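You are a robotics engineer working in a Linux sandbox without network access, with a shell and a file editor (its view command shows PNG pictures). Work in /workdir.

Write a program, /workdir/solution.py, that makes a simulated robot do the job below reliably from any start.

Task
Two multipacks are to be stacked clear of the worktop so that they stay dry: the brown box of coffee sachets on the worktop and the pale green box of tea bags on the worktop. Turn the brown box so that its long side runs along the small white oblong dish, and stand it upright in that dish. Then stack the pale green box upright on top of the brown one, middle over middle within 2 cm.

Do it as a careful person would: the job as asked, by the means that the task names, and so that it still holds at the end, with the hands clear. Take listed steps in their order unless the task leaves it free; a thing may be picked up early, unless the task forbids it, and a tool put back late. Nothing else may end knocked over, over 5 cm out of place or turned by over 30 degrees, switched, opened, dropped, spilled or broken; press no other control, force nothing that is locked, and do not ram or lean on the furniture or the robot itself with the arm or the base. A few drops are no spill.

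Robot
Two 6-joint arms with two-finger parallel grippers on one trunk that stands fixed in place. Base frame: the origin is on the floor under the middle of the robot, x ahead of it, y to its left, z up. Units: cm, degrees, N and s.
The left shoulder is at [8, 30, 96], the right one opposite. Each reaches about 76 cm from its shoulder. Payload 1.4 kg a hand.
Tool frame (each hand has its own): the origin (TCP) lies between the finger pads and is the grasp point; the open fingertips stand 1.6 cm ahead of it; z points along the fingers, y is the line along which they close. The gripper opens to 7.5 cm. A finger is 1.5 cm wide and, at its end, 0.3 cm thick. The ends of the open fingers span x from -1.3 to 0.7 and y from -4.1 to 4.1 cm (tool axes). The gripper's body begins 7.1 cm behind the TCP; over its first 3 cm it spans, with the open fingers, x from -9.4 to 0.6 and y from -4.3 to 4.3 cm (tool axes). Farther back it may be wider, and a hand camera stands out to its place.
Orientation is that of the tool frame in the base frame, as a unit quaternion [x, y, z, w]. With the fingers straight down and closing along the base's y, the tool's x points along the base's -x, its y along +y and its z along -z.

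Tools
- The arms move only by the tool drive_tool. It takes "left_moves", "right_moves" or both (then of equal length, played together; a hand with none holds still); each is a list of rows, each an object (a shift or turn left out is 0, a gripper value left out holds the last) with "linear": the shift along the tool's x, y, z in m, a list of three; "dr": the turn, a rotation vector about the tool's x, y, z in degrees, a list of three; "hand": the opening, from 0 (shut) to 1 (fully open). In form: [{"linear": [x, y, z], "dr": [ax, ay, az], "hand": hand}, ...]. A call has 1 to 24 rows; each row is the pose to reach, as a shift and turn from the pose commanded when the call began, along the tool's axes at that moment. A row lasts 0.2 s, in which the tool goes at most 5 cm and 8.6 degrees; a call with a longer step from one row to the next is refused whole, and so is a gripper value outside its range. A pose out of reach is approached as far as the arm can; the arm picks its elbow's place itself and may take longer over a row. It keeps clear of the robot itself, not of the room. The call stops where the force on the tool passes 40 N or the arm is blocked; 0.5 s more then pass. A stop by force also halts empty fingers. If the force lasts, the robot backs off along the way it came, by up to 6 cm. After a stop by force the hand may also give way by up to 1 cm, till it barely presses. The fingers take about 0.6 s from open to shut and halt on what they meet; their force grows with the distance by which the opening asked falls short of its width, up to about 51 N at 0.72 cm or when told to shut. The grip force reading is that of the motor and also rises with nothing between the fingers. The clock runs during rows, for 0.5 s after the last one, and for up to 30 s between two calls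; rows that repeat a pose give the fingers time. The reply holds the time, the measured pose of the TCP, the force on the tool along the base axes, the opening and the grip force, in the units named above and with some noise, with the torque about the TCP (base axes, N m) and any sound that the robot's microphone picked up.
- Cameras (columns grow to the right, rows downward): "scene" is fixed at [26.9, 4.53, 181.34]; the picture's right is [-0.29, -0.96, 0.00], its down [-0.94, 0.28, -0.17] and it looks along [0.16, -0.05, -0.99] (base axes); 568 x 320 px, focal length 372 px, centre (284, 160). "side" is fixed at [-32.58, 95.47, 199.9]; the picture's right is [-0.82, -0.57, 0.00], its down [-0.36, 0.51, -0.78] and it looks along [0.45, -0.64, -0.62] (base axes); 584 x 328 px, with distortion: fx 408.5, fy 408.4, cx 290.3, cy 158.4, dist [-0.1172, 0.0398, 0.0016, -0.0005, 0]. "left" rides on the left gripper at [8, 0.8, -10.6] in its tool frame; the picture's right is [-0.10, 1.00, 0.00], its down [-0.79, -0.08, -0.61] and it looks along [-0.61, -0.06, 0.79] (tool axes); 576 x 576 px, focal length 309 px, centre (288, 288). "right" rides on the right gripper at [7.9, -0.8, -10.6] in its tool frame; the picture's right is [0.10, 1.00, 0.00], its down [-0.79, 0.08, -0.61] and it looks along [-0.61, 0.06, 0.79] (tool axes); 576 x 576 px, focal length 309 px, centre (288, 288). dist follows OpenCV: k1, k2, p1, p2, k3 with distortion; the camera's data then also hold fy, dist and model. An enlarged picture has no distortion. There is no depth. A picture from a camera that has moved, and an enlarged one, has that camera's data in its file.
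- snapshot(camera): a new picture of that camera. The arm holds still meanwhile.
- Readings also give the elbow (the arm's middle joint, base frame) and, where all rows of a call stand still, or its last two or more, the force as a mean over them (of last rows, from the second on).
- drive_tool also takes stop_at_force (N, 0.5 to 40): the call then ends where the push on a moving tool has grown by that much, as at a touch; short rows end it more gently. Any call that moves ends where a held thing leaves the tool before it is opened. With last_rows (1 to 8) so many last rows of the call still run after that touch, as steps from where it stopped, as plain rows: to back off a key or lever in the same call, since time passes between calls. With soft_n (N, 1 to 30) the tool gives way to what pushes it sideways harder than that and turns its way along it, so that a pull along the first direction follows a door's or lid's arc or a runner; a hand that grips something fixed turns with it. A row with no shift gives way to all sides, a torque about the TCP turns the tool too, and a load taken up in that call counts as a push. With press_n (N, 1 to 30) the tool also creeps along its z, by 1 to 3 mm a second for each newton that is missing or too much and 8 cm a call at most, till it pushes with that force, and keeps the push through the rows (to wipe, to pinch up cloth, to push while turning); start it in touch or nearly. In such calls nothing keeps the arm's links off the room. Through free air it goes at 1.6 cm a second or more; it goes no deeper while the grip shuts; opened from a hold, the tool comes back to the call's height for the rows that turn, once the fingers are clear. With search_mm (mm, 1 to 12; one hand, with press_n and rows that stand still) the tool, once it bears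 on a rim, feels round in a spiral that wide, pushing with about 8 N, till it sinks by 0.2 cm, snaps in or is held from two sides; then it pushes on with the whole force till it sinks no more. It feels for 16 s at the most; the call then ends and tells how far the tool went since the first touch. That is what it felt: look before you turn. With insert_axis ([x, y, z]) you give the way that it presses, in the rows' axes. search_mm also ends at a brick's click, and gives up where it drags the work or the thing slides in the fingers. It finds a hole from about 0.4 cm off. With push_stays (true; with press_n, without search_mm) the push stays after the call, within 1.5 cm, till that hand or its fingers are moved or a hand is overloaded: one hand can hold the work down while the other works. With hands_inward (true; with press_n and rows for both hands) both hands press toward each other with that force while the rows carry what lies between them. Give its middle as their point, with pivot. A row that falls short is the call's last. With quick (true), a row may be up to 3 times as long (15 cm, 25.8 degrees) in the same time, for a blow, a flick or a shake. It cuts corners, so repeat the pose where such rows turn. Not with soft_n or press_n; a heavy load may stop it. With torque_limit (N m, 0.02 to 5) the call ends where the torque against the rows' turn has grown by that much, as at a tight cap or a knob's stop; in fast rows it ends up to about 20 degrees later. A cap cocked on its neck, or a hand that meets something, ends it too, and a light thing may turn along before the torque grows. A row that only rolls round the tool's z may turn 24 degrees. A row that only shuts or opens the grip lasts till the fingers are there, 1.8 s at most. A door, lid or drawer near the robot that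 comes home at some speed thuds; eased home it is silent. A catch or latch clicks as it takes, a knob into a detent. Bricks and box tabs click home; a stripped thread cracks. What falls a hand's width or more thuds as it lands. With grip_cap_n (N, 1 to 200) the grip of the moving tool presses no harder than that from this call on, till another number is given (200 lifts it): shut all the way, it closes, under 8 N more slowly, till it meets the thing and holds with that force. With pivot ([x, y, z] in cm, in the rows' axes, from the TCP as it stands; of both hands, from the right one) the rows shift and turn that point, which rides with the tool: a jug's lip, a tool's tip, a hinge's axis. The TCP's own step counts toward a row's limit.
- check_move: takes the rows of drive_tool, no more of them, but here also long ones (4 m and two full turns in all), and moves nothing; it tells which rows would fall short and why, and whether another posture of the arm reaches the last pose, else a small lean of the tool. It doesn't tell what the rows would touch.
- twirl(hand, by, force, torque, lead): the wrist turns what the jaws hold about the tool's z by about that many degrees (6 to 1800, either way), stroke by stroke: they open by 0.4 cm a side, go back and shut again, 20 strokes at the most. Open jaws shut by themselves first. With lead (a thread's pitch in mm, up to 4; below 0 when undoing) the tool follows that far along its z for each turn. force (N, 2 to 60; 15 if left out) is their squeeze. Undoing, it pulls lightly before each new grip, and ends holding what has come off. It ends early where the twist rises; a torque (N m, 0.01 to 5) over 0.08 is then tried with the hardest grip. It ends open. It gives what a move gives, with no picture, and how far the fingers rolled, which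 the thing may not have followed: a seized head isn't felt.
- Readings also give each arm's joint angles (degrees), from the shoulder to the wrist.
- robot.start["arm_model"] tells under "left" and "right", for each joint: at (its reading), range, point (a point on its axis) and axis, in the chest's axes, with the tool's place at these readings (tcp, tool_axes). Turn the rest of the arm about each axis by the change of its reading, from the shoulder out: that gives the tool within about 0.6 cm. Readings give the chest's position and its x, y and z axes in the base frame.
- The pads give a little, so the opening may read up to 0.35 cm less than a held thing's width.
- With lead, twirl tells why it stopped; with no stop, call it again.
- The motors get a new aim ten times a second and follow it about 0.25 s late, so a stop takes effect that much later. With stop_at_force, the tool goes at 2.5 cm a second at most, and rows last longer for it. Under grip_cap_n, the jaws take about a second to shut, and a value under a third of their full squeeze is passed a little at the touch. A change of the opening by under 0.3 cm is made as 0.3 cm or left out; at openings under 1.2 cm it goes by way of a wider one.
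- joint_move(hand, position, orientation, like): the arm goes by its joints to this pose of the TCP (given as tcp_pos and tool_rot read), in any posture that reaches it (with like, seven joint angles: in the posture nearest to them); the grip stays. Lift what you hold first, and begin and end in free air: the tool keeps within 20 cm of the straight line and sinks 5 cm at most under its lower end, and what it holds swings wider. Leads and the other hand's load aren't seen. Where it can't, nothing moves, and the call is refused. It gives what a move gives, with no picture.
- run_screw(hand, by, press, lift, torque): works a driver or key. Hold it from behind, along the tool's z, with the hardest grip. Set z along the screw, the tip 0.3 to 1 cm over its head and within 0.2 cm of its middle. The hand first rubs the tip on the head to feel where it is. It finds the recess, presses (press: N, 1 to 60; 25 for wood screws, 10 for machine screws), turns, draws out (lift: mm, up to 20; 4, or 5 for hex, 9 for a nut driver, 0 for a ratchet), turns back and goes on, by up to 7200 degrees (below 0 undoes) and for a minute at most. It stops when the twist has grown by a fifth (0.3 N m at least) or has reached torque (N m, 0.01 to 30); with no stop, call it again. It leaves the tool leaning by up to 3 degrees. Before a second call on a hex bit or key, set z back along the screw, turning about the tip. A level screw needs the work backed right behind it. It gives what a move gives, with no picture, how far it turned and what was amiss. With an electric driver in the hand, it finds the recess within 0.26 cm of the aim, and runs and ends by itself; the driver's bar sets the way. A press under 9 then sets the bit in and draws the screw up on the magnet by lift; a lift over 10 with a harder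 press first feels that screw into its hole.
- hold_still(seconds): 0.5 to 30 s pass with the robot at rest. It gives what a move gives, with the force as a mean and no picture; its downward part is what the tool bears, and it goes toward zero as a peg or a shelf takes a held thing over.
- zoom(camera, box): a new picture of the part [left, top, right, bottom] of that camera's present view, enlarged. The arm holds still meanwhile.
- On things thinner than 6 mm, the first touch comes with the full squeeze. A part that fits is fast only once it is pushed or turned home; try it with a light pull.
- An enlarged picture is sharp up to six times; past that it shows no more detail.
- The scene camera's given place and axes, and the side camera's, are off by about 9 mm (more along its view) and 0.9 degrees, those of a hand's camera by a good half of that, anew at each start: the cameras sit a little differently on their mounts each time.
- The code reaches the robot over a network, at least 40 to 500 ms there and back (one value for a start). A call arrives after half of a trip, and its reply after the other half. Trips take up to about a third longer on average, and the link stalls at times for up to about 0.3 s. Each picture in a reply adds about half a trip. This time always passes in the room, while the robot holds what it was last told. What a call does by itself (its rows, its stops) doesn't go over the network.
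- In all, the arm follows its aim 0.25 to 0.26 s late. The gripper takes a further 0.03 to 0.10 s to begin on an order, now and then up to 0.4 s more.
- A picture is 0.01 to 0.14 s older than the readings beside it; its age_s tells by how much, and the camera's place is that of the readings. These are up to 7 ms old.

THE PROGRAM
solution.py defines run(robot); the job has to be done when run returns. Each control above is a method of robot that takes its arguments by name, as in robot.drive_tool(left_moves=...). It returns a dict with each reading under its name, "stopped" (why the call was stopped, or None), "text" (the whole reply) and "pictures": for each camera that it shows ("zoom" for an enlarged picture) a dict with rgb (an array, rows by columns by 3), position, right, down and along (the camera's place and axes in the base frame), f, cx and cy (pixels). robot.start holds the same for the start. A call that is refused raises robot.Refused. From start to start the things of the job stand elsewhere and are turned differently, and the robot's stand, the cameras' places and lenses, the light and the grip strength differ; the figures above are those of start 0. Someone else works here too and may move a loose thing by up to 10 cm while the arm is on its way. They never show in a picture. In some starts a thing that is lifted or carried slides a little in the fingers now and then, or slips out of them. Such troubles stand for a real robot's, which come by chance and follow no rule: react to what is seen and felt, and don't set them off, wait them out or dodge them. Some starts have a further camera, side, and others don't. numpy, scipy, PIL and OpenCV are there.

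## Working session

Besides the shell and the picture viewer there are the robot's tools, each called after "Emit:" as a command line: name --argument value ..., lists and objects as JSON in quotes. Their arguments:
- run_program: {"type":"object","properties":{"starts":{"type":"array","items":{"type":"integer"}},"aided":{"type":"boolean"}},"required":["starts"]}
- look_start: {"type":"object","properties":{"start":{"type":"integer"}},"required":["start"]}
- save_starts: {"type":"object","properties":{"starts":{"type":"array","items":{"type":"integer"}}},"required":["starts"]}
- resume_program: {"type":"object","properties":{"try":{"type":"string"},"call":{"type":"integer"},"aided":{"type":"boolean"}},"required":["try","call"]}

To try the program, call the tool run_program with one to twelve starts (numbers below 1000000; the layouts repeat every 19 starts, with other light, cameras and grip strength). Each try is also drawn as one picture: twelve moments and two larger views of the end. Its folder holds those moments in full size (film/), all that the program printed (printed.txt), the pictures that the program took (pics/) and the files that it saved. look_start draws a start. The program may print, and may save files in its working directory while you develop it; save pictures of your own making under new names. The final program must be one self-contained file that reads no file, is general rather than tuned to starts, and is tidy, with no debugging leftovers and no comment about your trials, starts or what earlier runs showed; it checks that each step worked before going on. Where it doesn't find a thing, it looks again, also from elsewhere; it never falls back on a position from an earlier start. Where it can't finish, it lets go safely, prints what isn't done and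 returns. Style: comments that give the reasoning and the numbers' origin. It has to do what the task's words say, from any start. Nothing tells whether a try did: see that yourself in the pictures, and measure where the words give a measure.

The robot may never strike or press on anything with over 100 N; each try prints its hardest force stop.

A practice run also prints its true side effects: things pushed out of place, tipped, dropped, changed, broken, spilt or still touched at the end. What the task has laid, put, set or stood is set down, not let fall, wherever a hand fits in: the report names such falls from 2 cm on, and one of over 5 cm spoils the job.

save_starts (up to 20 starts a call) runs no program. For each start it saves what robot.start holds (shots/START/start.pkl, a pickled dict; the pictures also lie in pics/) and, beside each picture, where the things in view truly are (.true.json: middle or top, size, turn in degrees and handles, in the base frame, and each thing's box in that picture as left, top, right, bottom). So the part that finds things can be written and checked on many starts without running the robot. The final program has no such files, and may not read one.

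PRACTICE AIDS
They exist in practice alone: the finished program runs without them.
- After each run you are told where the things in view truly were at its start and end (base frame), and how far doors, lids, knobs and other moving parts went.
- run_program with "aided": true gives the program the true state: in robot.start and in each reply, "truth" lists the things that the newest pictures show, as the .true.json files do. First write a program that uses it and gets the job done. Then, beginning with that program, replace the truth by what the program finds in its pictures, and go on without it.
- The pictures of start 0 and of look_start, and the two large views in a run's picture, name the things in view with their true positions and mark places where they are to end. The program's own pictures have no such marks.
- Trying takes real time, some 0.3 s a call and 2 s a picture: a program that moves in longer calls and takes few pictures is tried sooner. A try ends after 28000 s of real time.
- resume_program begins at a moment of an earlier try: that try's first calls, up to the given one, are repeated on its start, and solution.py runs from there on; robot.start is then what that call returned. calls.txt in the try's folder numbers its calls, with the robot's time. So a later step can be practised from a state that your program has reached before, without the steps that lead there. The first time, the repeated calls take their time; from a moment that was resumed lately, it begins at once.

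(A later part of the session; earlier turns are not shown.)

View /tmp/a.png

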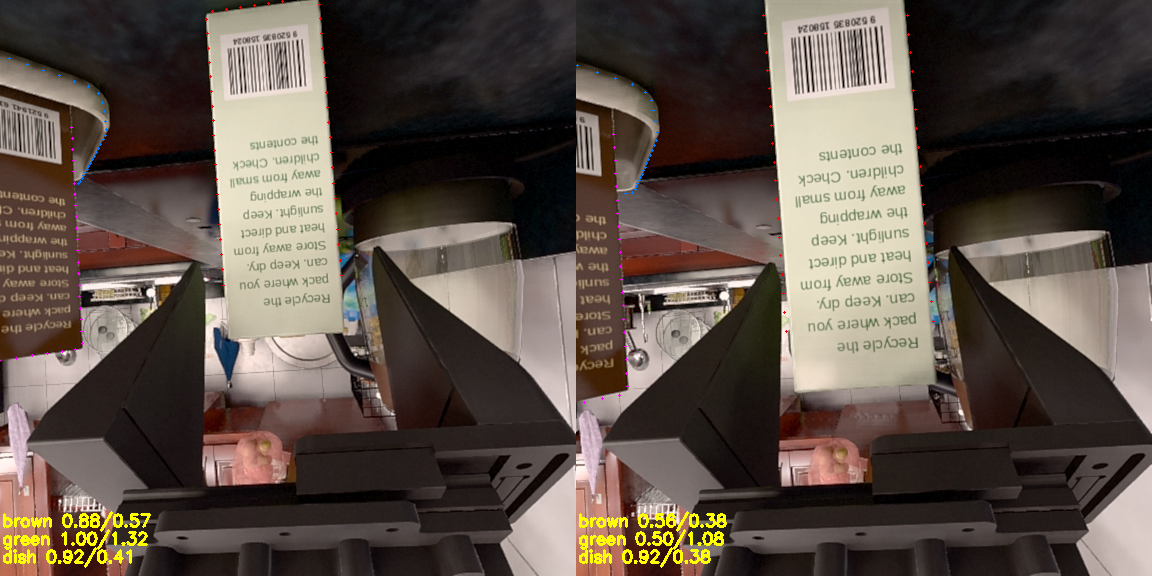

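Emit:
run_program --starts '[1001,1002,1003,1004,1005,1006,1007,1008,1009,1010,1011,1012]'

```text
start 1001: the program ran to its end; ended at 143 s after 144 calls; force stops 0; side effects: none; picture: runs/011_start1001/film.png
truly, at the start (base frame, cm): instant coffee box middle [59.7, -13.2, 87.1], turned -135.0 degrees; soap dish top [45.0, 2.2, 80.4], turned 70.0 degrees; lotus tea box middle [61.2, 5.3, 86.5], turned -135.0 degrees; hob plug middle [60.0, 44.4, 80.0], turned -45.0 degrees; kettle plug middle [60.0, 44.4, 100.0], turned -45.0 degrees; soap dish middle [45.0, 2.2, 80.8], turned 70.0 degrees; kettle cord middle [70.0, 31.4, 83.9]; hob cord middle [47.1, 13.7, 50.6]
truly, at the end (base frame, cm): instant coffee box middle [45.5, 2.6, 86.9], turned -111.0 degrees; soap dish top [45.1, 2.2, 80.4], turned 70.0 degrees; lotus tea box middle [45.7, 2.8, 99.9], turned -111.0 degrees; kettle plug middle [60.0, 44.4, 100.0], turned -45.0 degrees; soap dish middle [45.1, 2.2, 80.8], turned 70.0 degrees; first ring key middle [66.1, -18.0, 80.6], slid to -0.0 (shut 0.0, open 0.2); hob plug middle [60.0, 44.4, 80.0], turned -45.0 degrees; kettle cord middle [70.0, 31.4, 83.9]
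truly, parts that move: first ring key slides from 0 (shut) to 2 (open) mm: -0 at the start, -0 to -0 on the way, -0 at the end; hob minus key slides from 0 (shut) to 2 (open) mm: -0 at the start, -0 to -0 on the way, -0 at the end; hob power key slides from 0 (shut) to 2 (open) mm: -0 at the start, -0 to -0 on the way, -0 at the end; kettle switch turns from 0 (shut) to 14 (open) degrees: 0 at the start, 0 to 0 on the way, 0 at the end; kettle lid turns from 0 (shut) to 82 (open) degrees: -0 at the start, -0 to -0 on the way, -0 at the end; first grease filter flap turns from 0 (shut) to 75 (open) degrees: 0.2 at the start, 0.2 to 0.2 on the way, 0.2 at the end
Done: the brown box stands along the dish and the green box on top of it.
t=143 calls=144

start 1002: the program ran to its end; ended at 197 s after 207 calls; force stops 0; side effects: none; picture: runs/011_start1002/film.png
truly, at the start (base frame, cm): instant coffee box middle [59.7, -13.2, 87.1], turned -135.0 degrees; soap dish top [49.5, 0.8, 80.4], turned 102.0 degrees; lotus tea box middle [59.1, 14.8, 86.5], turned -135.0 degrees; hob plug middle [60.0, 44.4, 80.0], turned -45.0 degrees; kettle plug middle [60.0, 44.4, 100.0], turned -45.0 degrees; first ring key middle [66.1, -18.0, 80.6], slid to -0.0 (shut 0.0, open 0.2); kettle cord middle [70.0, 31.4, 83.9]; soap dish middle [49.5, 0.8, 80.8], turned 102.0 degrees; hob cord middle [47.1, 13.7, 50.6]
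truly, at the end (base frame, cm): instant coffee box middle [49.5, 1.0, 86.9], turned -78.0 degrees; soap dish top [49.5, 0.8, 80.4], turned 102.0 degrees; lotus tea box middle [49.5, 1.1, 99.9], turned 101.0 degrees; kettle plug middle [60.0, 44.4, 100.0], turned -45.0 degrees; soap dish middle [49.5, 0.8, 80.8], turned 102.0 degrees; first ring key middle [66.1, -18.0, 80.6], slid to -0.0 (shut 0.0, open 0.2); hob plug middle [60.0, 44.4, 80.0], turned -45.0 degrees; kettle cord middle [70.0, 31.4, 83.9]
truly, parts that move: first ring key slides from 0 (shut) to 2 (open) mm: -0 at the start, -0 to -0 on the way, -0 at the end; kettle lid turns from 0 (shut) to 82 (open) degrees: -0 at the start, -0 to -0 on the way, -0 at the end; kettle switch turns from 0 (shut) to 14 (open) degrees: 0 at the start, 0 to 0 on the way, 0 at the end; hob minus key slides from 0 (shut) to 2 (open) mm: -0 at the start, -0 to -0 on the way, -0 at the end; hob power key slides from 0 (shut) to 2 (open) mm: -0 at the start, -0 to -0 on the way, -0 at the end
Done: the brown box stands along the dish and the green box on top of it.
t=197 calls=207

start 1003: the program ran to its end; ended at 128 s after 129 calls; force stops 0; side effects: none; picture: runs/011_start1003/film.png
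truly, at the start (base frame, cm): instant coffee box middle [59.7, -13.2, 87.1], turned -135.0 degrees; soap dish top [43.4, -1.6, 80.4], turned 46.0 degrees; lotus tea box middle [61.7, 5.9, 86.5], turned -135.0 degrees; hob plug middle [60.0, 44.4, 80.0], turned -45.0 degrees; kettle plug middle [60.0, 44.4, 100.0], turned -45.0 degrees; first ring key middle [66.1, -18.0, 80.6], slid to -0.0 (shut 0.0, open 0.2); soap dish middle [43.4, -1.6, 80.8], turned 46.0 degrees; kettle cord middle [70.0, 31.4, 83.9]; hob cord middle [47.1, 13.7, 50.6]
truly, at the end (base frame, cm): instant coffee box middle [43.7, -1.0, 86.9], turned -136.0 degrees; soap dish top [43.4, -1.5, 80.4], turned 46.0 degrees; lotus tea box middle [44.4, -1.3, 99.9], turned -136.0 degrees; kettle plug middle [60.0, 44.4, 100.0], turned -45.0 degrees; soap dish middle [43.4, -1.5, 80.8], turned 46.0 degrees; first ring key middle [66.1, -18.0, 80.6], slid to -0.0 (shut 0.0, open 0.2); hob plug middle [60.0, 44.4, 80.0], turned -45.0 degrees; kettle cord middle [70.0, 31.4, 83.9]
truly, parts that move: first ring key slides from 0 (shut) to 2 (open) mm: -0 at the start, -0 to -0 on the way, -0 at the end; kettle lid turns from 0 (shut) to 82 (open) degrees: -0 at the start, -0 to -0 on the way, -0 at the end; hob minus key slides from 0 (shut) to 2 (open) mm: -0 at the start, -0 to -0 on the way, -0 at the end; hob power key slides from 0 (shut) to 2 (open) mm: -0 at the start, -0 to -0 on the way, -0 at the end; kettle switch turns from 0 (shut) to 14 (open) degrees: 0 at the start, 0 to 0 on the way, 0 at the end; hob plus key slides from 0 (shut) to 2 (open) mm: -0 at the start, -0 to -0 on the way, -0 at the end
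Done: the brown box stands along the dish and the green box on top of it.
t=128 calls=129

start 1004: the program ran to its end; ended at 224 s after 238 calls; force stops 0; side effects: none; picture: runs/011_start1004/film.png
truly, at the start (base frame, cm): instant coffee box middle [56.1, -16.7, 87.1], turned -135.0 degrees; soap dish top [40.0, -13.4, 80.4], turned 40.0 degrees; lotus tea box middle [46.0, -2.3, 86.5], turned -135.0 degrees; soap dish middle [40.0, -13.4, 80.8], turned 40.0 degrees; kettle plug middle [56.4, 40.9, 100.0], turned -45.0 degrees; first ring key middle [62.6, -21.6, 80.6], slid to -0.0 (shut 0.0, open 0.2); kettle cord middle [66.5, 27.9, 83.9]; hob power key middle [75.3, -34.3, 80.6], slid to -0.0 (shut 0.0, open 0.2); hob plus key middle [79.5, -38.5, 80.6], slid to -0.0 (shut 0.0, open 0.2); kettle switch middle [78.0, -10.5, 84.4], turned to 0.0 degrees (shut 0.0, open 14.0); hob cord middle [43.6, 10.2, 50.6]
truly, at the end (base frame, cm): instant coffee box middle [40.5, -13.0, 86.9], turned -139.0 degrees; soap dish top [40.0, -13.4, 80.4], turned 40.0 degrees; lotus tea box middle [40.9, -13.0, 99.9], turned -140.0 degrees; kettle plug middle [56.4, 40.9, 100.0], turned -45.0 degrees; soap dish middle [40.0, -13.4, 80.8], turned 40.0 degrees; hob plug middle [56.4, 40.9, 80.0], turned -45.0 degrees; kettle cord middle [66.5, 27.9, 83.9]; first ring key middle [62.6, -21.6, 80.6], slid to -0.0 (shut 0.0, open 0.2)
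truly, parts that move: first ring key slides from 0 (shut) to 2 (open) mm: -0 at the start, -0 to -0 on the way, -0 at the end; hob power key slides from 0 (shut) to 2 (open) mm: -0 at the start, -0 to -0 on the way, -0 at the end; hob plus key slides from 0 (shut) to 2 (open) mm: -0 at the start, -0 to -0 on the way, -0 at the end; kettle switch turns from 0 (shut) to 14 (open) degrees: 0 at the start, 0 to 0 on the way, 0 at the end; hob minus key slides from 0 (shut) to 2 (open) mm: -0 at the start, -0 to -0 on the way, -0 at the end; kettle lid turns from 0 (shut) to 82 (open) degrees: -0 at the start, -0 to -0 on the way, -0 at the end; second ring key slides from 0 (shut) to 2 (open) mm: -0 at the start, -0 to -0 on the way, -0 at the end
Done: the brown box stands along the dish and the green box on top of it.
t=223 calls=238

start 1005: the program ran to its end; ended at 142 s after 120 calls; force stops 0; side effects: none; picture: runs/011_start1005/film.png
truly, at the start (base frame, cm): instant coffee box middle [63.2, -16.7, 87.1], turned -135.0 degrees; soap dish top [51.6, -8.6, 80.4], turned -169.0 degrees; lotus tea box middle [56.7, 9.3, 86.5], turned -135.0 degrees; soap dish middle [51.6, -8.6, 80.8], turned -169.0 degrees; hob plug middle [63.5, 40.9, 80.0], turned -45.0 degrees; kettle plug middle [63.5, 40.9, 100.0], turned -45.0 degrees; first ring key middle [69.7, -21.6, 80.6], slid to -0.0 (shut 0.0, open 0.2); kettle cord middle [73.5, 27.9, 83.9]; hob cord middle [50.6, 10.2, 50.6]
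truly, at the end (base frame, cm): instant coffee box middle [51.9, -8.4, 86.9], turned -170.0 degrees; soap dish top [51.6, -8.6, 80.4], turned -169.0 degrees; lotus tea box middle [52.3, -8.6, 99.9], turned -169.0 degrees; kettle plug middle [63.5, 40.9, 100.0], turned -45.0 degrees; soap dish middle [51.6, -8.6, 80.8], turned -169.0 degrees; hob plug middle [63.5, 40.9, 80.0], turned -45.0 degrees; first ring key middle [69.7, -21.6, 80.6], slid to -0.0 (shut 0.0, open 0.2); kettle cord middle [73.5, 27.9, 83.9]
truly, parts that move: first ring key slides from 0 (shut) to 2 (open) mm: -0 at the start, -0 to -0 on the way, -0 at the end; kettle lid turns from 0 (shut) to 82 (open) degrees: -0 at the start, -0 to -0 on the way, -0 at the end; hob minus key slides from 0 (shut) to 2 (open) mm: -0 at the start, -0 to -0 on the way, -0 at the end; kettle switch turns from 0 (shut) to 14 (open) degrees: 0 at the start, 0 to 0 on the way, 0 at the end; hob power key slides from 0 (shut) to 2 (open) mm: -0 at the start, -0 to -0 on the way, -0 at the end
Done: the brown box stands along the dish and the green box on top of it.
t=140 calls=120

start 1006: the program ran to its end; ended at 180 s after 197 calls; force stops 0; side effects: none; picture: runs/011_start1006/film.png
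truly, at the start (base frame, cm): instant coffee box middle [56.1, -16.7, 87.1], turned -135.0 degrees; soap dish top [42.6, 0.2, 80.4], turned 46.0 degrees; lotus tea box middle [51.2, 9.3, 86.5], turned -135.0 degrees; hob plug middle [56.4, 40.9, 80.0], turned -45.0 degrees; kettle plug middle [56.4, 40.9, 100.0], turned -45.0 degrees; first ring key middle [62.6, -21.6, 80.6], slid to -0.0 (shut 0.0, open 0.2); kettle cord middle [66.5, 27.9, 83.9]; soap dish middle [42.6, 0.2, 80.8], turned 46.0 degrees; hob minus key middle [71.1, -30.1, 80.6], slid to -0.0 (shut 0.0, open 0.2); kettle switch middle [78.0, -10.5, 84.4], turned to 0.0 degrees (shut 0.0, open 14.0); hob cord middle [43.6, 10.2, 50.6]
truly, at the end (base frame, cm): instant coffee box middle [43.0, 0.5, 86.9], turned -135.0 degrees; soap dish top [42.6, 0.2, 80.4], turned 46.0 degrees; lotus tea box middle [43.3, 0.7, 99.9], turned 163.0 degrees; kettle plug middle [56.4, 40.9, 100.0], turned -45.0 degrees; soap dish middle [42.6, 0.2, 80.8], turned 46.0 degrees; hob plug middle [56.4, 40.9, 80.0], turned -45.0 degrees; first ring key middle [62.6, -21.6, 80.6], slid to -0.0 (shut 0.0, open 0.2); kettle cord middle [66.5, 27.9, 83.9]; hob minus key middle [71.1, -30.1, 80.6], slid to -0.0 (shut 0.0, open 0.2)
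truly, parts that move: first ring key slides from 0 (shut) to 2 (open) mm: -0 at the start, -0 to -0 on the way, -0 at the end; hob minus key slides from 0 (shut) to 2 (open) mm: -0 at the start, -0 to -0 on the way, -0 at the end; kettle switch turns from 0 (shut) to 14 (open) degrees: 0 at the start, 0 to 0 on the way, 0 at the end; kettle lid turns from 0 (shut) to 82 (open) degrees: -0 at the start, -0 to -0 on the way, -0 at the end; hob power key slides from 0 (shut) to 2 (open) mm: -0 at the start, -0 to -0 on the way, -0 at the end
Done: the brown box stands along the dish and the green box on top of it.
t=180 calls=197

start 1007: the program ran to its end; ended at 190 s after 139 calls; force stops 0; side effects: none; picture: runs/011_start1007/film.png
truly, at the start (base frame, cm): instant coffee box middle [52.6, -13.2, 87.1], turned -135.0 degrees; soap dish top [36.0, -7.8, 80.4], turned -142.0 degrees; lotus tea box middle [49.1, 12.7, 86.5], turned -135.0 degrees; hob plug middle [52.9, 44.4, 80.0], turned -45.0 degrees; kettle plug middle [52.9, 44.4, 100.0], turned -45.0 degrees; kettle cord middle [62.9, 31.4, 83.9]; soap dish middle [36.0, -7.8, 80.8], turned -142.0 degrees; first ring key middle [59.0, -18.0, 80.6], slid to -0.0 (shut 0.0, open 0.2); hob minus key middle [67.5, -26.5, 80.6], slid to -0.0 (shut 0.0, open 0.2); hob cord middle [40.0, 13.7, 50.6]; kettle switch middle [74.4, -6.9, 84.4], turned to 0.0 degrees (shut 0.0, open 14.0)
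truly, at the end (base frame, cm): instant coffee box middle [36.3, -7.3, 86.9], turned -143.0 degrees; soap dish top [36.0, -7.8, 80.4], turned -142.0 degrees; lotus tea box middle [36.7, -7.8, 99.9], turned -146.0 degrees; kettle plug middle [52.9, 44.4, 100.0], turned -45.0 degrees; soap dish middle [36.0, -7.8, 80.8], turned -142.0 degrees; first ring key middle [59.0, -18.0, 80.6], slid to -0.0 (shut 0.0, open 0.2); kettle cord middle [62.9, 31.4, 83.9]; hob plug middle [52.9, 44.4, 80.0], turned -45.0 degrees; hob minus key middle [67.5, -26.5, 80.6], slid to -0.0 (shut 0.0, open 0.2); hob power key middle [71.8, -30.8, 80.6], slid to -0.0 (shut 0.0, open 0.2)
truly, parts that move: first ring key slides from 0 (shut) to 2 (open) mm: -0 at the start, -0 to -0 on the way, -0 at the end; hob minus key slides from 0 (shut) to 2 (open) mm: -0 at the start, -0 to -0 on the way, -0 at the end; kettle switch turns from 0 (shut) to 14 (open) degrees: 0 at the start, 0 to 0 on the way, 0 at the end; hob power key slides from 0 (shut) to 2 (open) mm: -0 at the start, -0 to -0 on the way, -0 at the end; kettle lid turns from 0 (shut) to 82 (open) degrees: -0 at the start, -0 to -0 on the way, -0 at the end; hob plus key slides from 0 (shut) to 2 (open) mm: -0 at the start, -0 to -0 on the way, -0 at the end
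Done: the brown box stands along the dish and the green box on top of it.
t=188 calls=139

start 1008: the program ran to its end; ended at 204 s after 204 calls; force stops 0; side effects: none; picture: runs/011_start1008/film.png
truly, at the start (base frame, cm): instant coffee box middle [52.6, -13.2, 87.1], turned -135.0 degrees; soap dish top [34.4, -4.9, 80.4], turned 104.0 degrees; lotus tea box middle [51.7, 5.6, 86.5], turned -135.0 degrees; hob plug middle [52.9, 44.4, 80.0], turned -45.0 degrees; kettle plug middle [52.9, 44.4, 100.0], turned -45.0 degrees; kettle cord middle [62.9, 31.4, 83.9]; soap dish middle [34.4, -4.9, 80.8], turned 104.0 degrees; hob minus key middle [67.5, -26.5, 80.6], slid to -0.0 (shut 0.0, open 0.2); hob cord middle [40.0, 13.7, 50.6]; kettle switch middle [74.4, -6.9, 84.4], turned to 0.0 degrees (shut 0.0, open 14.0); kettle base middle [75.8, 4.1, 81.7], turned -97.0 degrees
truly, at the end (base frame, cm): instant coffee box middle [34.4, -4.8, 86.9], turned -77.0 degrees; soap dish top [34.4, -4.9, 80.4], turned 104.0 degrees; lotus tea box middle [34.4, -4.9, 99.9], turned 103.0 degrees; kettle plug middle [52.9, 44.4, 100.0], turned -45.0 degrees; soap dish middle [34.4, -4.9, 80.8], turned 104.0 degrees; first ring key middle [59.0, -18.0, 80.6], slid to -0.0 (shut 0.0, open 0.2); kettle cord middle [62.9, 31.4, 83.9]; hob plug middle [52.9, 44.4, 80.0], turned -45.0 degrees; hob minus key middle [67.5, -26.5, 80.6], slid to -0.0 (shut 0.0, open 0.2); hob power key middle [71.8, -30.8, 80.6], slid to -0.0 (shut 0.0, open 0.2)
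truly, parts that move: hob minus key slides from 0 (shut) to 2 (open) mm: -0 at the start, -0 to -0 on the way, -0 at the end; kettle switch turns from 0 (shut) to 14 (open) degrees: 0 at the start, 0 to 0 on the way, 0 at the end; first ring key slides from 0 (shut) to 2 (open) mm: -0 at the start, -0 to -0 on the way, -0 at the end; hob power key slides from 0 (shut) to 2 (open) mm: -0 at the start, -0 to -0 on the way, -0 at the end; kettle lid turns from 0 (shut) to 82 (open) degrees: -0 at the start, -0 to -0 on the way, -0 at the end; hob plus key slides from 0 (shut) to 2 (open) mm: -0 at the start, -0 to -0 on the way, -0 at the end
Done: the brown box stands along the dish and the green box on top of it.
t=203 calls=204

start 1009: the program ran to its end; ended at 209 s after 207 calls; force stops 0; side effects: none; picture: runs/011_start1009/film.png
truly, at the start (base frame, cm): instant coffee box middle [52.6, -13.2, 87.1], turned -135.0 degrees; lotus tea box middle [44.5, 8.2, 86.5], turned -135.0 degrees; hob plug middle [52.9, 44.4, 80.0], turned -45.0 degrees; kettle plug middle [52.9, 44.4, 100.0], turned -45.0 degrees; kettle cord middle [62.9, 31.4, 83.9]; soap dish middle [35.4, -3.5, 80.8], turned -3.0 degrees; hob minus key middle [67.5, -26.5, 80.6], slid to -0.0 (shut 0.0, open 0.2); hob cord middle [40.0, 13.7, 50.6]; kettle switch middle [74.4, -6.9, 84.4], turned to 0.0 degrees (shut 0.0, open 14.0); kettle base middle [75.8, 4.1, 81.7], turned -97.0 degrees
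truly, at the end (base frame, cm): instant coffee box middle [35.6, -3.5, 86.9], turned 177.0 degrees; soap dish top [35.4, -3.5, 80.4], turned -3.0 degrees; lotus tea box middle [35.8, -3.6, 99.9], turned -3.0 degrees; kettle plug middle [52.9, 44.4, 100.0], turned -45.0 degrees; soap dish middle [35.4, -3.5, 80.8], turned -3.0 degrees; first ring key middle [59.0, -18.0, 80.6], slid to -0.0 (shut 0.0, open 0.2); kettle cord middle [62.9, 31.4, 83.9]; hob minus key middle [67.5, -26.5, 80.6], slid to -0.0 (shut 0.0, open 0.2); hob power key middle [71.8, -30.8, 80.6], slid to -0.0 (shut 0.0, open 0.2)
truly, parts that move: hob minus key slides from 0 (shut) to 2 (open) mm: -0 at the start, -0 to -0 on the way, -0 at the end; kettle switch turns from 0 (shut) to 14 (open) degrees: 0 at the start, 0 to 0 on the way, 0 at the end; first ring key slides from 0 (shut) to 2 (open) mm: -0 at the start, -0 to -0 on the way, -0 at the end; hob power key slides from 0 (shut) to 2 (open) mm: -0 at the start, -0 to -0 on the way, -0 at the end; kettle lid turns from 0 (shut) to 82 (open) degrees: -0 at the start, -0 to -0 on the way, -0 at the end
Done: the brown box stands along the dish and the green box on top of it.
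t=208 calls=207

start 1010: the program ran to its end; ended at 157 s after 135 calls; force stops 0; side effects: none; picture: runs/011_start1010/film.png
truly, at the start (base frame, cm): instant coffee box middle [63.2, -9.6, 87.1], turned -135.0 degrees; soap dish top [48.7, -8.0, 80.4], turned -14.0 degrees; lotus tea box middle [56.6, 11.5, 86.5], turned -135.0 degrees; soap dish middle [48.7, -8.0, 80.8], turned -14.0 degrees; hob plug middle [63.5, 47.9, 80.0], turned -45.0 degrees; kettle cord middle [73.5, 35.0, 83.9]; first ring key middle [69.7, -14.5, 80.6], slid to -0.0 (shut 0.0, open 0.2); hob minus key middle [78.1, -23.0, 80.6], slid to -0.0 (shut 0.0, open 0.2); hob cord middle [50.6, 17.2, 50.6]; hob power key middle [82.4, -27.2, 80.6], slid to -0.0 (shut 0.0, open 0.2)
truly, at the end (base frame, cm): instant coffee box middle [48.9, -7.8, 86.9], turned 166.0 degrees; soap dish top [48.7, -8.0, 80.4], turned -14.0 degrees; lotus tea box middle [49.2, -7.8, 99.9], turned 166.0 degrees; soap dish middle [48.7, -8.0, 80.8], turned -14.0 degrees; hob plug middle [63.5, 47.9, 80.0], turned -45.0 degrees
truly, parts that move: first ring key slides from 0 (shut) to 2 (open) mm: -0 at the start, -0 to -0 on the way, -0 at the end; hob minus key slides from 0 (shut) to 2 (open) mm: -0 at the start, -0 to -0 on the way, -0 at the end; hob power key slides from 0 (shut) to 2 (open) mm: -0 at the start, -0 to -0 on the way, -0 at the end; kettle switch turns from 0 (shut) to 14 (open) degrees: 0 at the start, 0 to 0 on the way, 0 at the end; hob plus key slides from 0 (shut) to 2 (open) mm: -0 at the start, -0 to -0 on the way, -0 at the end; kettle lid turns from 0 (shut) to 82 (open) degrees: -0 at the start, -0 to -0 on the way, -0 at the end
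Done: the brown box stands along the dish and the green box on top of it.
t=155 calls=135

start 1011: the program ran to its end; ended at 302 s after 260 calls; force stops 0; side effects: none; picture: runs/011_start1011/film.png
truly, at the start (base frame, cm): instant coffee box middle [59.7, -13.2, 87.1], turned -135.0 degrees; soap dish top [52.3, -0.9, 80.4], turned -30.0 degrees; lotus tea box middle [57.1, 10.3, 86.5], turned -135.0 degrees; hob plug middle [60.0, 44.4, 80.0], turned -45.0 degrees; kettle plug middle [60.0, 44.4, 100.0], turned -45.0 degrees; first ring key middle [66.1, -18.0, 80.6], slid to -0.0 (shut 0.0, open 0.2); kettle cord middle [70.0, 31.4, 83.9]; soap dish middle [52.3, -0.9, 80.8], turned -30.0 degrees; hob cord middle [47.1, 13.7, 50.6]
truly, at the end (base frame, cm): instant coffee box middle [52.7, -1.1, 86.9], turned 152.0 degrees; soap dish top [52.3, -0.9, 80.4], turned -30.0 degrees; lotus tea box middle [53.0, -1.0, 99.9], turned 150.0 degrees; kettle plug middle [60.0, 44.4, 100.0], turned -45.0 degrees; soap dish middle [52.3, -0.9, 80.8], turned -30.0 degrees; hob plug middle [60.0, 44.4, 80.0], turned -45.0 degrees; first ring key middle [66.1, -18.0, 80.6], slid to -0.0 (shut 0.0, open 0.2); kettle cord middle [70.0, 31.4, 83.9]
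truly, parts that move: first ring key slides from 0 (shut) to 2 (open) mm: -0 at the start, -0 to -0 on the way, -0 at the end; kettle lid turns from 0 (shut) to 82 (open) degrees: -0 at the start, -0 to -0 on the way, -0 at the end; kettle switch turns from 0 (shut) to 14 (open) degrees: 0 at the start, 0 to 0 on the way, 0 at the end; hob minus key slides from 0 (shut) to 2 (open) mm: -0 at the start, -0 to -0 on the way, -0 at the end; hob power key slides from 0 (shut) to 2 (open) mm: -0 at the start, -0 to -0 on the way, -0 at the end; hob plus key slides from 0 (shut) to 2 (open) mm: -0 at the start, -0 to -0 on the way, -0 at the end; first grease filter flap turns from 0 (shut) to 75 (open) degrees: 0.2 at the start, 0.2 to 0.2 on the way, 0.2 at the end
Done: the brown box stands along the dish and the green box on top of it.
t=301 calls=260

start 1012: the program ran to its end; ended at 360 s after 315 calls; force stops 0; side effects: none; picture: runs/011_start1012/film.png
truly, at the start (base frame, cm): instant coffee box middle [63.2, -9.6, 87.1], turned -135.0 degrees; soap dish top [57.3, 4.2, 80.4], turned 128.0 degrees; lotus tea box middle [69.4, 19.3, 86.5], turned -135.0 degrees; hob plug middle [63.5, 47.9, 80.0], turned -45.0 degrees; kettle plug middle [63.5, 47.9, 100.0], turned -45.0 degrees; soap dish middle [57.3, 4.2, 80.8], turned 128.0 degrees; kettle cord middle [73.5, 35.0, 83.9]; hob cord middle [50.6, 17.2, 50.6]
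truly, at the end (base frame, cm): instant coffee box middle [57.7, 4.2, 86.9], turned 129.0 degrees; soap dish top [57.4, 4.2, 80.4], turned 128.0 degrees; lotus tea box middle [57.8, 4.3, 99.9], turned 128.0 degrees; kettle plug middle [63.5, 47.9, 100.0], turned -45.0 degrees; soap dish middle [57.4, 4.2, 80.8], turned 128.0 degrees; first ring key middle [69.7, -14.5, 80.6], slid to -0.0 (shut 0.0, open 0.2); hob plug middle [63.5, 47.9, 80.0], turned -45.0 degrees
truly, parts that move: first ring key slides from 0 (shut) to 2 (open) mm: -0 at the start, -0 to -0 on the way, -0 at the end; kettle lid turns from 0 (shut) to 82 (open) degrees: -0 at the start, -0 to -0 on the way, -0 at the end; kettle switch turns from 0 (shut) to 14 (open) degrees: 0 at the start, 0 to 0 on the way, 0 at the end; hob minus key slides from 0 (shut) to 2 (open) mm: -0 at the start, -0 to -0 on the way, -0 at the end; hob power key slides from 0 (shut) to 2 (open) mm: -0 at the start, -0 to -0 on the way, -0 at the end; hob plus key slides from 0 (shut) to 2 (open) mm: -0 at the start, -0 to -0 on the way, -0 at the end; second ring key slides from 0 (shut) to 2 (open) mm: -0 at the start, -0 to -0 on the way, -0 at the end; first grease filter flap turns from 0 (shut) to 75 (open) degrees: 0.2 at the start, 0.2 to 0.2 on the way, 0.2 at the end
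Starting over: the brown box has slipped out of the fingers.
Starting over: the brown box is not seen.
Done: the brown box stands along the dish and the green box on top of it.
t=359 calls=315
```

```bash
cd /workdir/dev; ls; cat build.sh; wc -l p*.py x_log.py; ls /workdir /workdir/runs 2>/dev/null | head -50
```

```text
build.sh
chain.py
final.py
kin.py
mont.py
moved.py
old_p3.txt
old_p4.txt
p1_geom.py
p2_plan.py
p3_vision.py
p4_eyes.py
p5_job.py
replay.py
show.py
slips.py
summ.py
t_all.py
t_cam.py
t_cmp.py
t_contrast.py
t_dbg.py
t_dish.py
t_eyes.py
t_faces.py
t_faces2.py
t_levels.py
t_log.py
t_narrow.py
t_narrow2.py
t_narrow3.py
t_parts.py
t_parts2.py
t_plan.py
t_show.py
t_stats.py
t_why.py
tri.py
vis.py
x_aided.py
x_log.py
cd /workdir/dev; cat p1_geom.py p2_plan.py p3_vision.py p4_eyes.py p5_job.py > final.py
if [ "$1" = final ]; then cp final.py ../solution.py; else cat final.py x_log.py > ../solution.py; fi
python3 -c "import ast;ast.parse(open('/workdir/solution.py').read())"; wc -l ../solution.py
  211 p1_geom.py
  326 p2_plan.py
  418 p3_vision.py
  273 p4_eyes.py
  342 p5_job.py
   60 x_log.py
 1630 total
/workdir:
dev
pics
runs
shots
solution.py
start0
tabs.py

/workdir/runs:
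003_start0
004_start0
004_start7
005_start1
005_start2
005_start5
005_start6
006_start0
007_start1
007_start10
007_start11
007_start12
007_start2
007_start3
007_start4
007_start5
007_start6
007_start7
007_start8
007_start9
008_start13
008_start14
008_start15
008_start16
008_start17
008_start18
008_start19
008_start20
008_start21
008_start22
008_start4
008_start7
009_start23
009_start24
009_start25
009_start26
009_start27
009_start28
009_start29
009_start30
```

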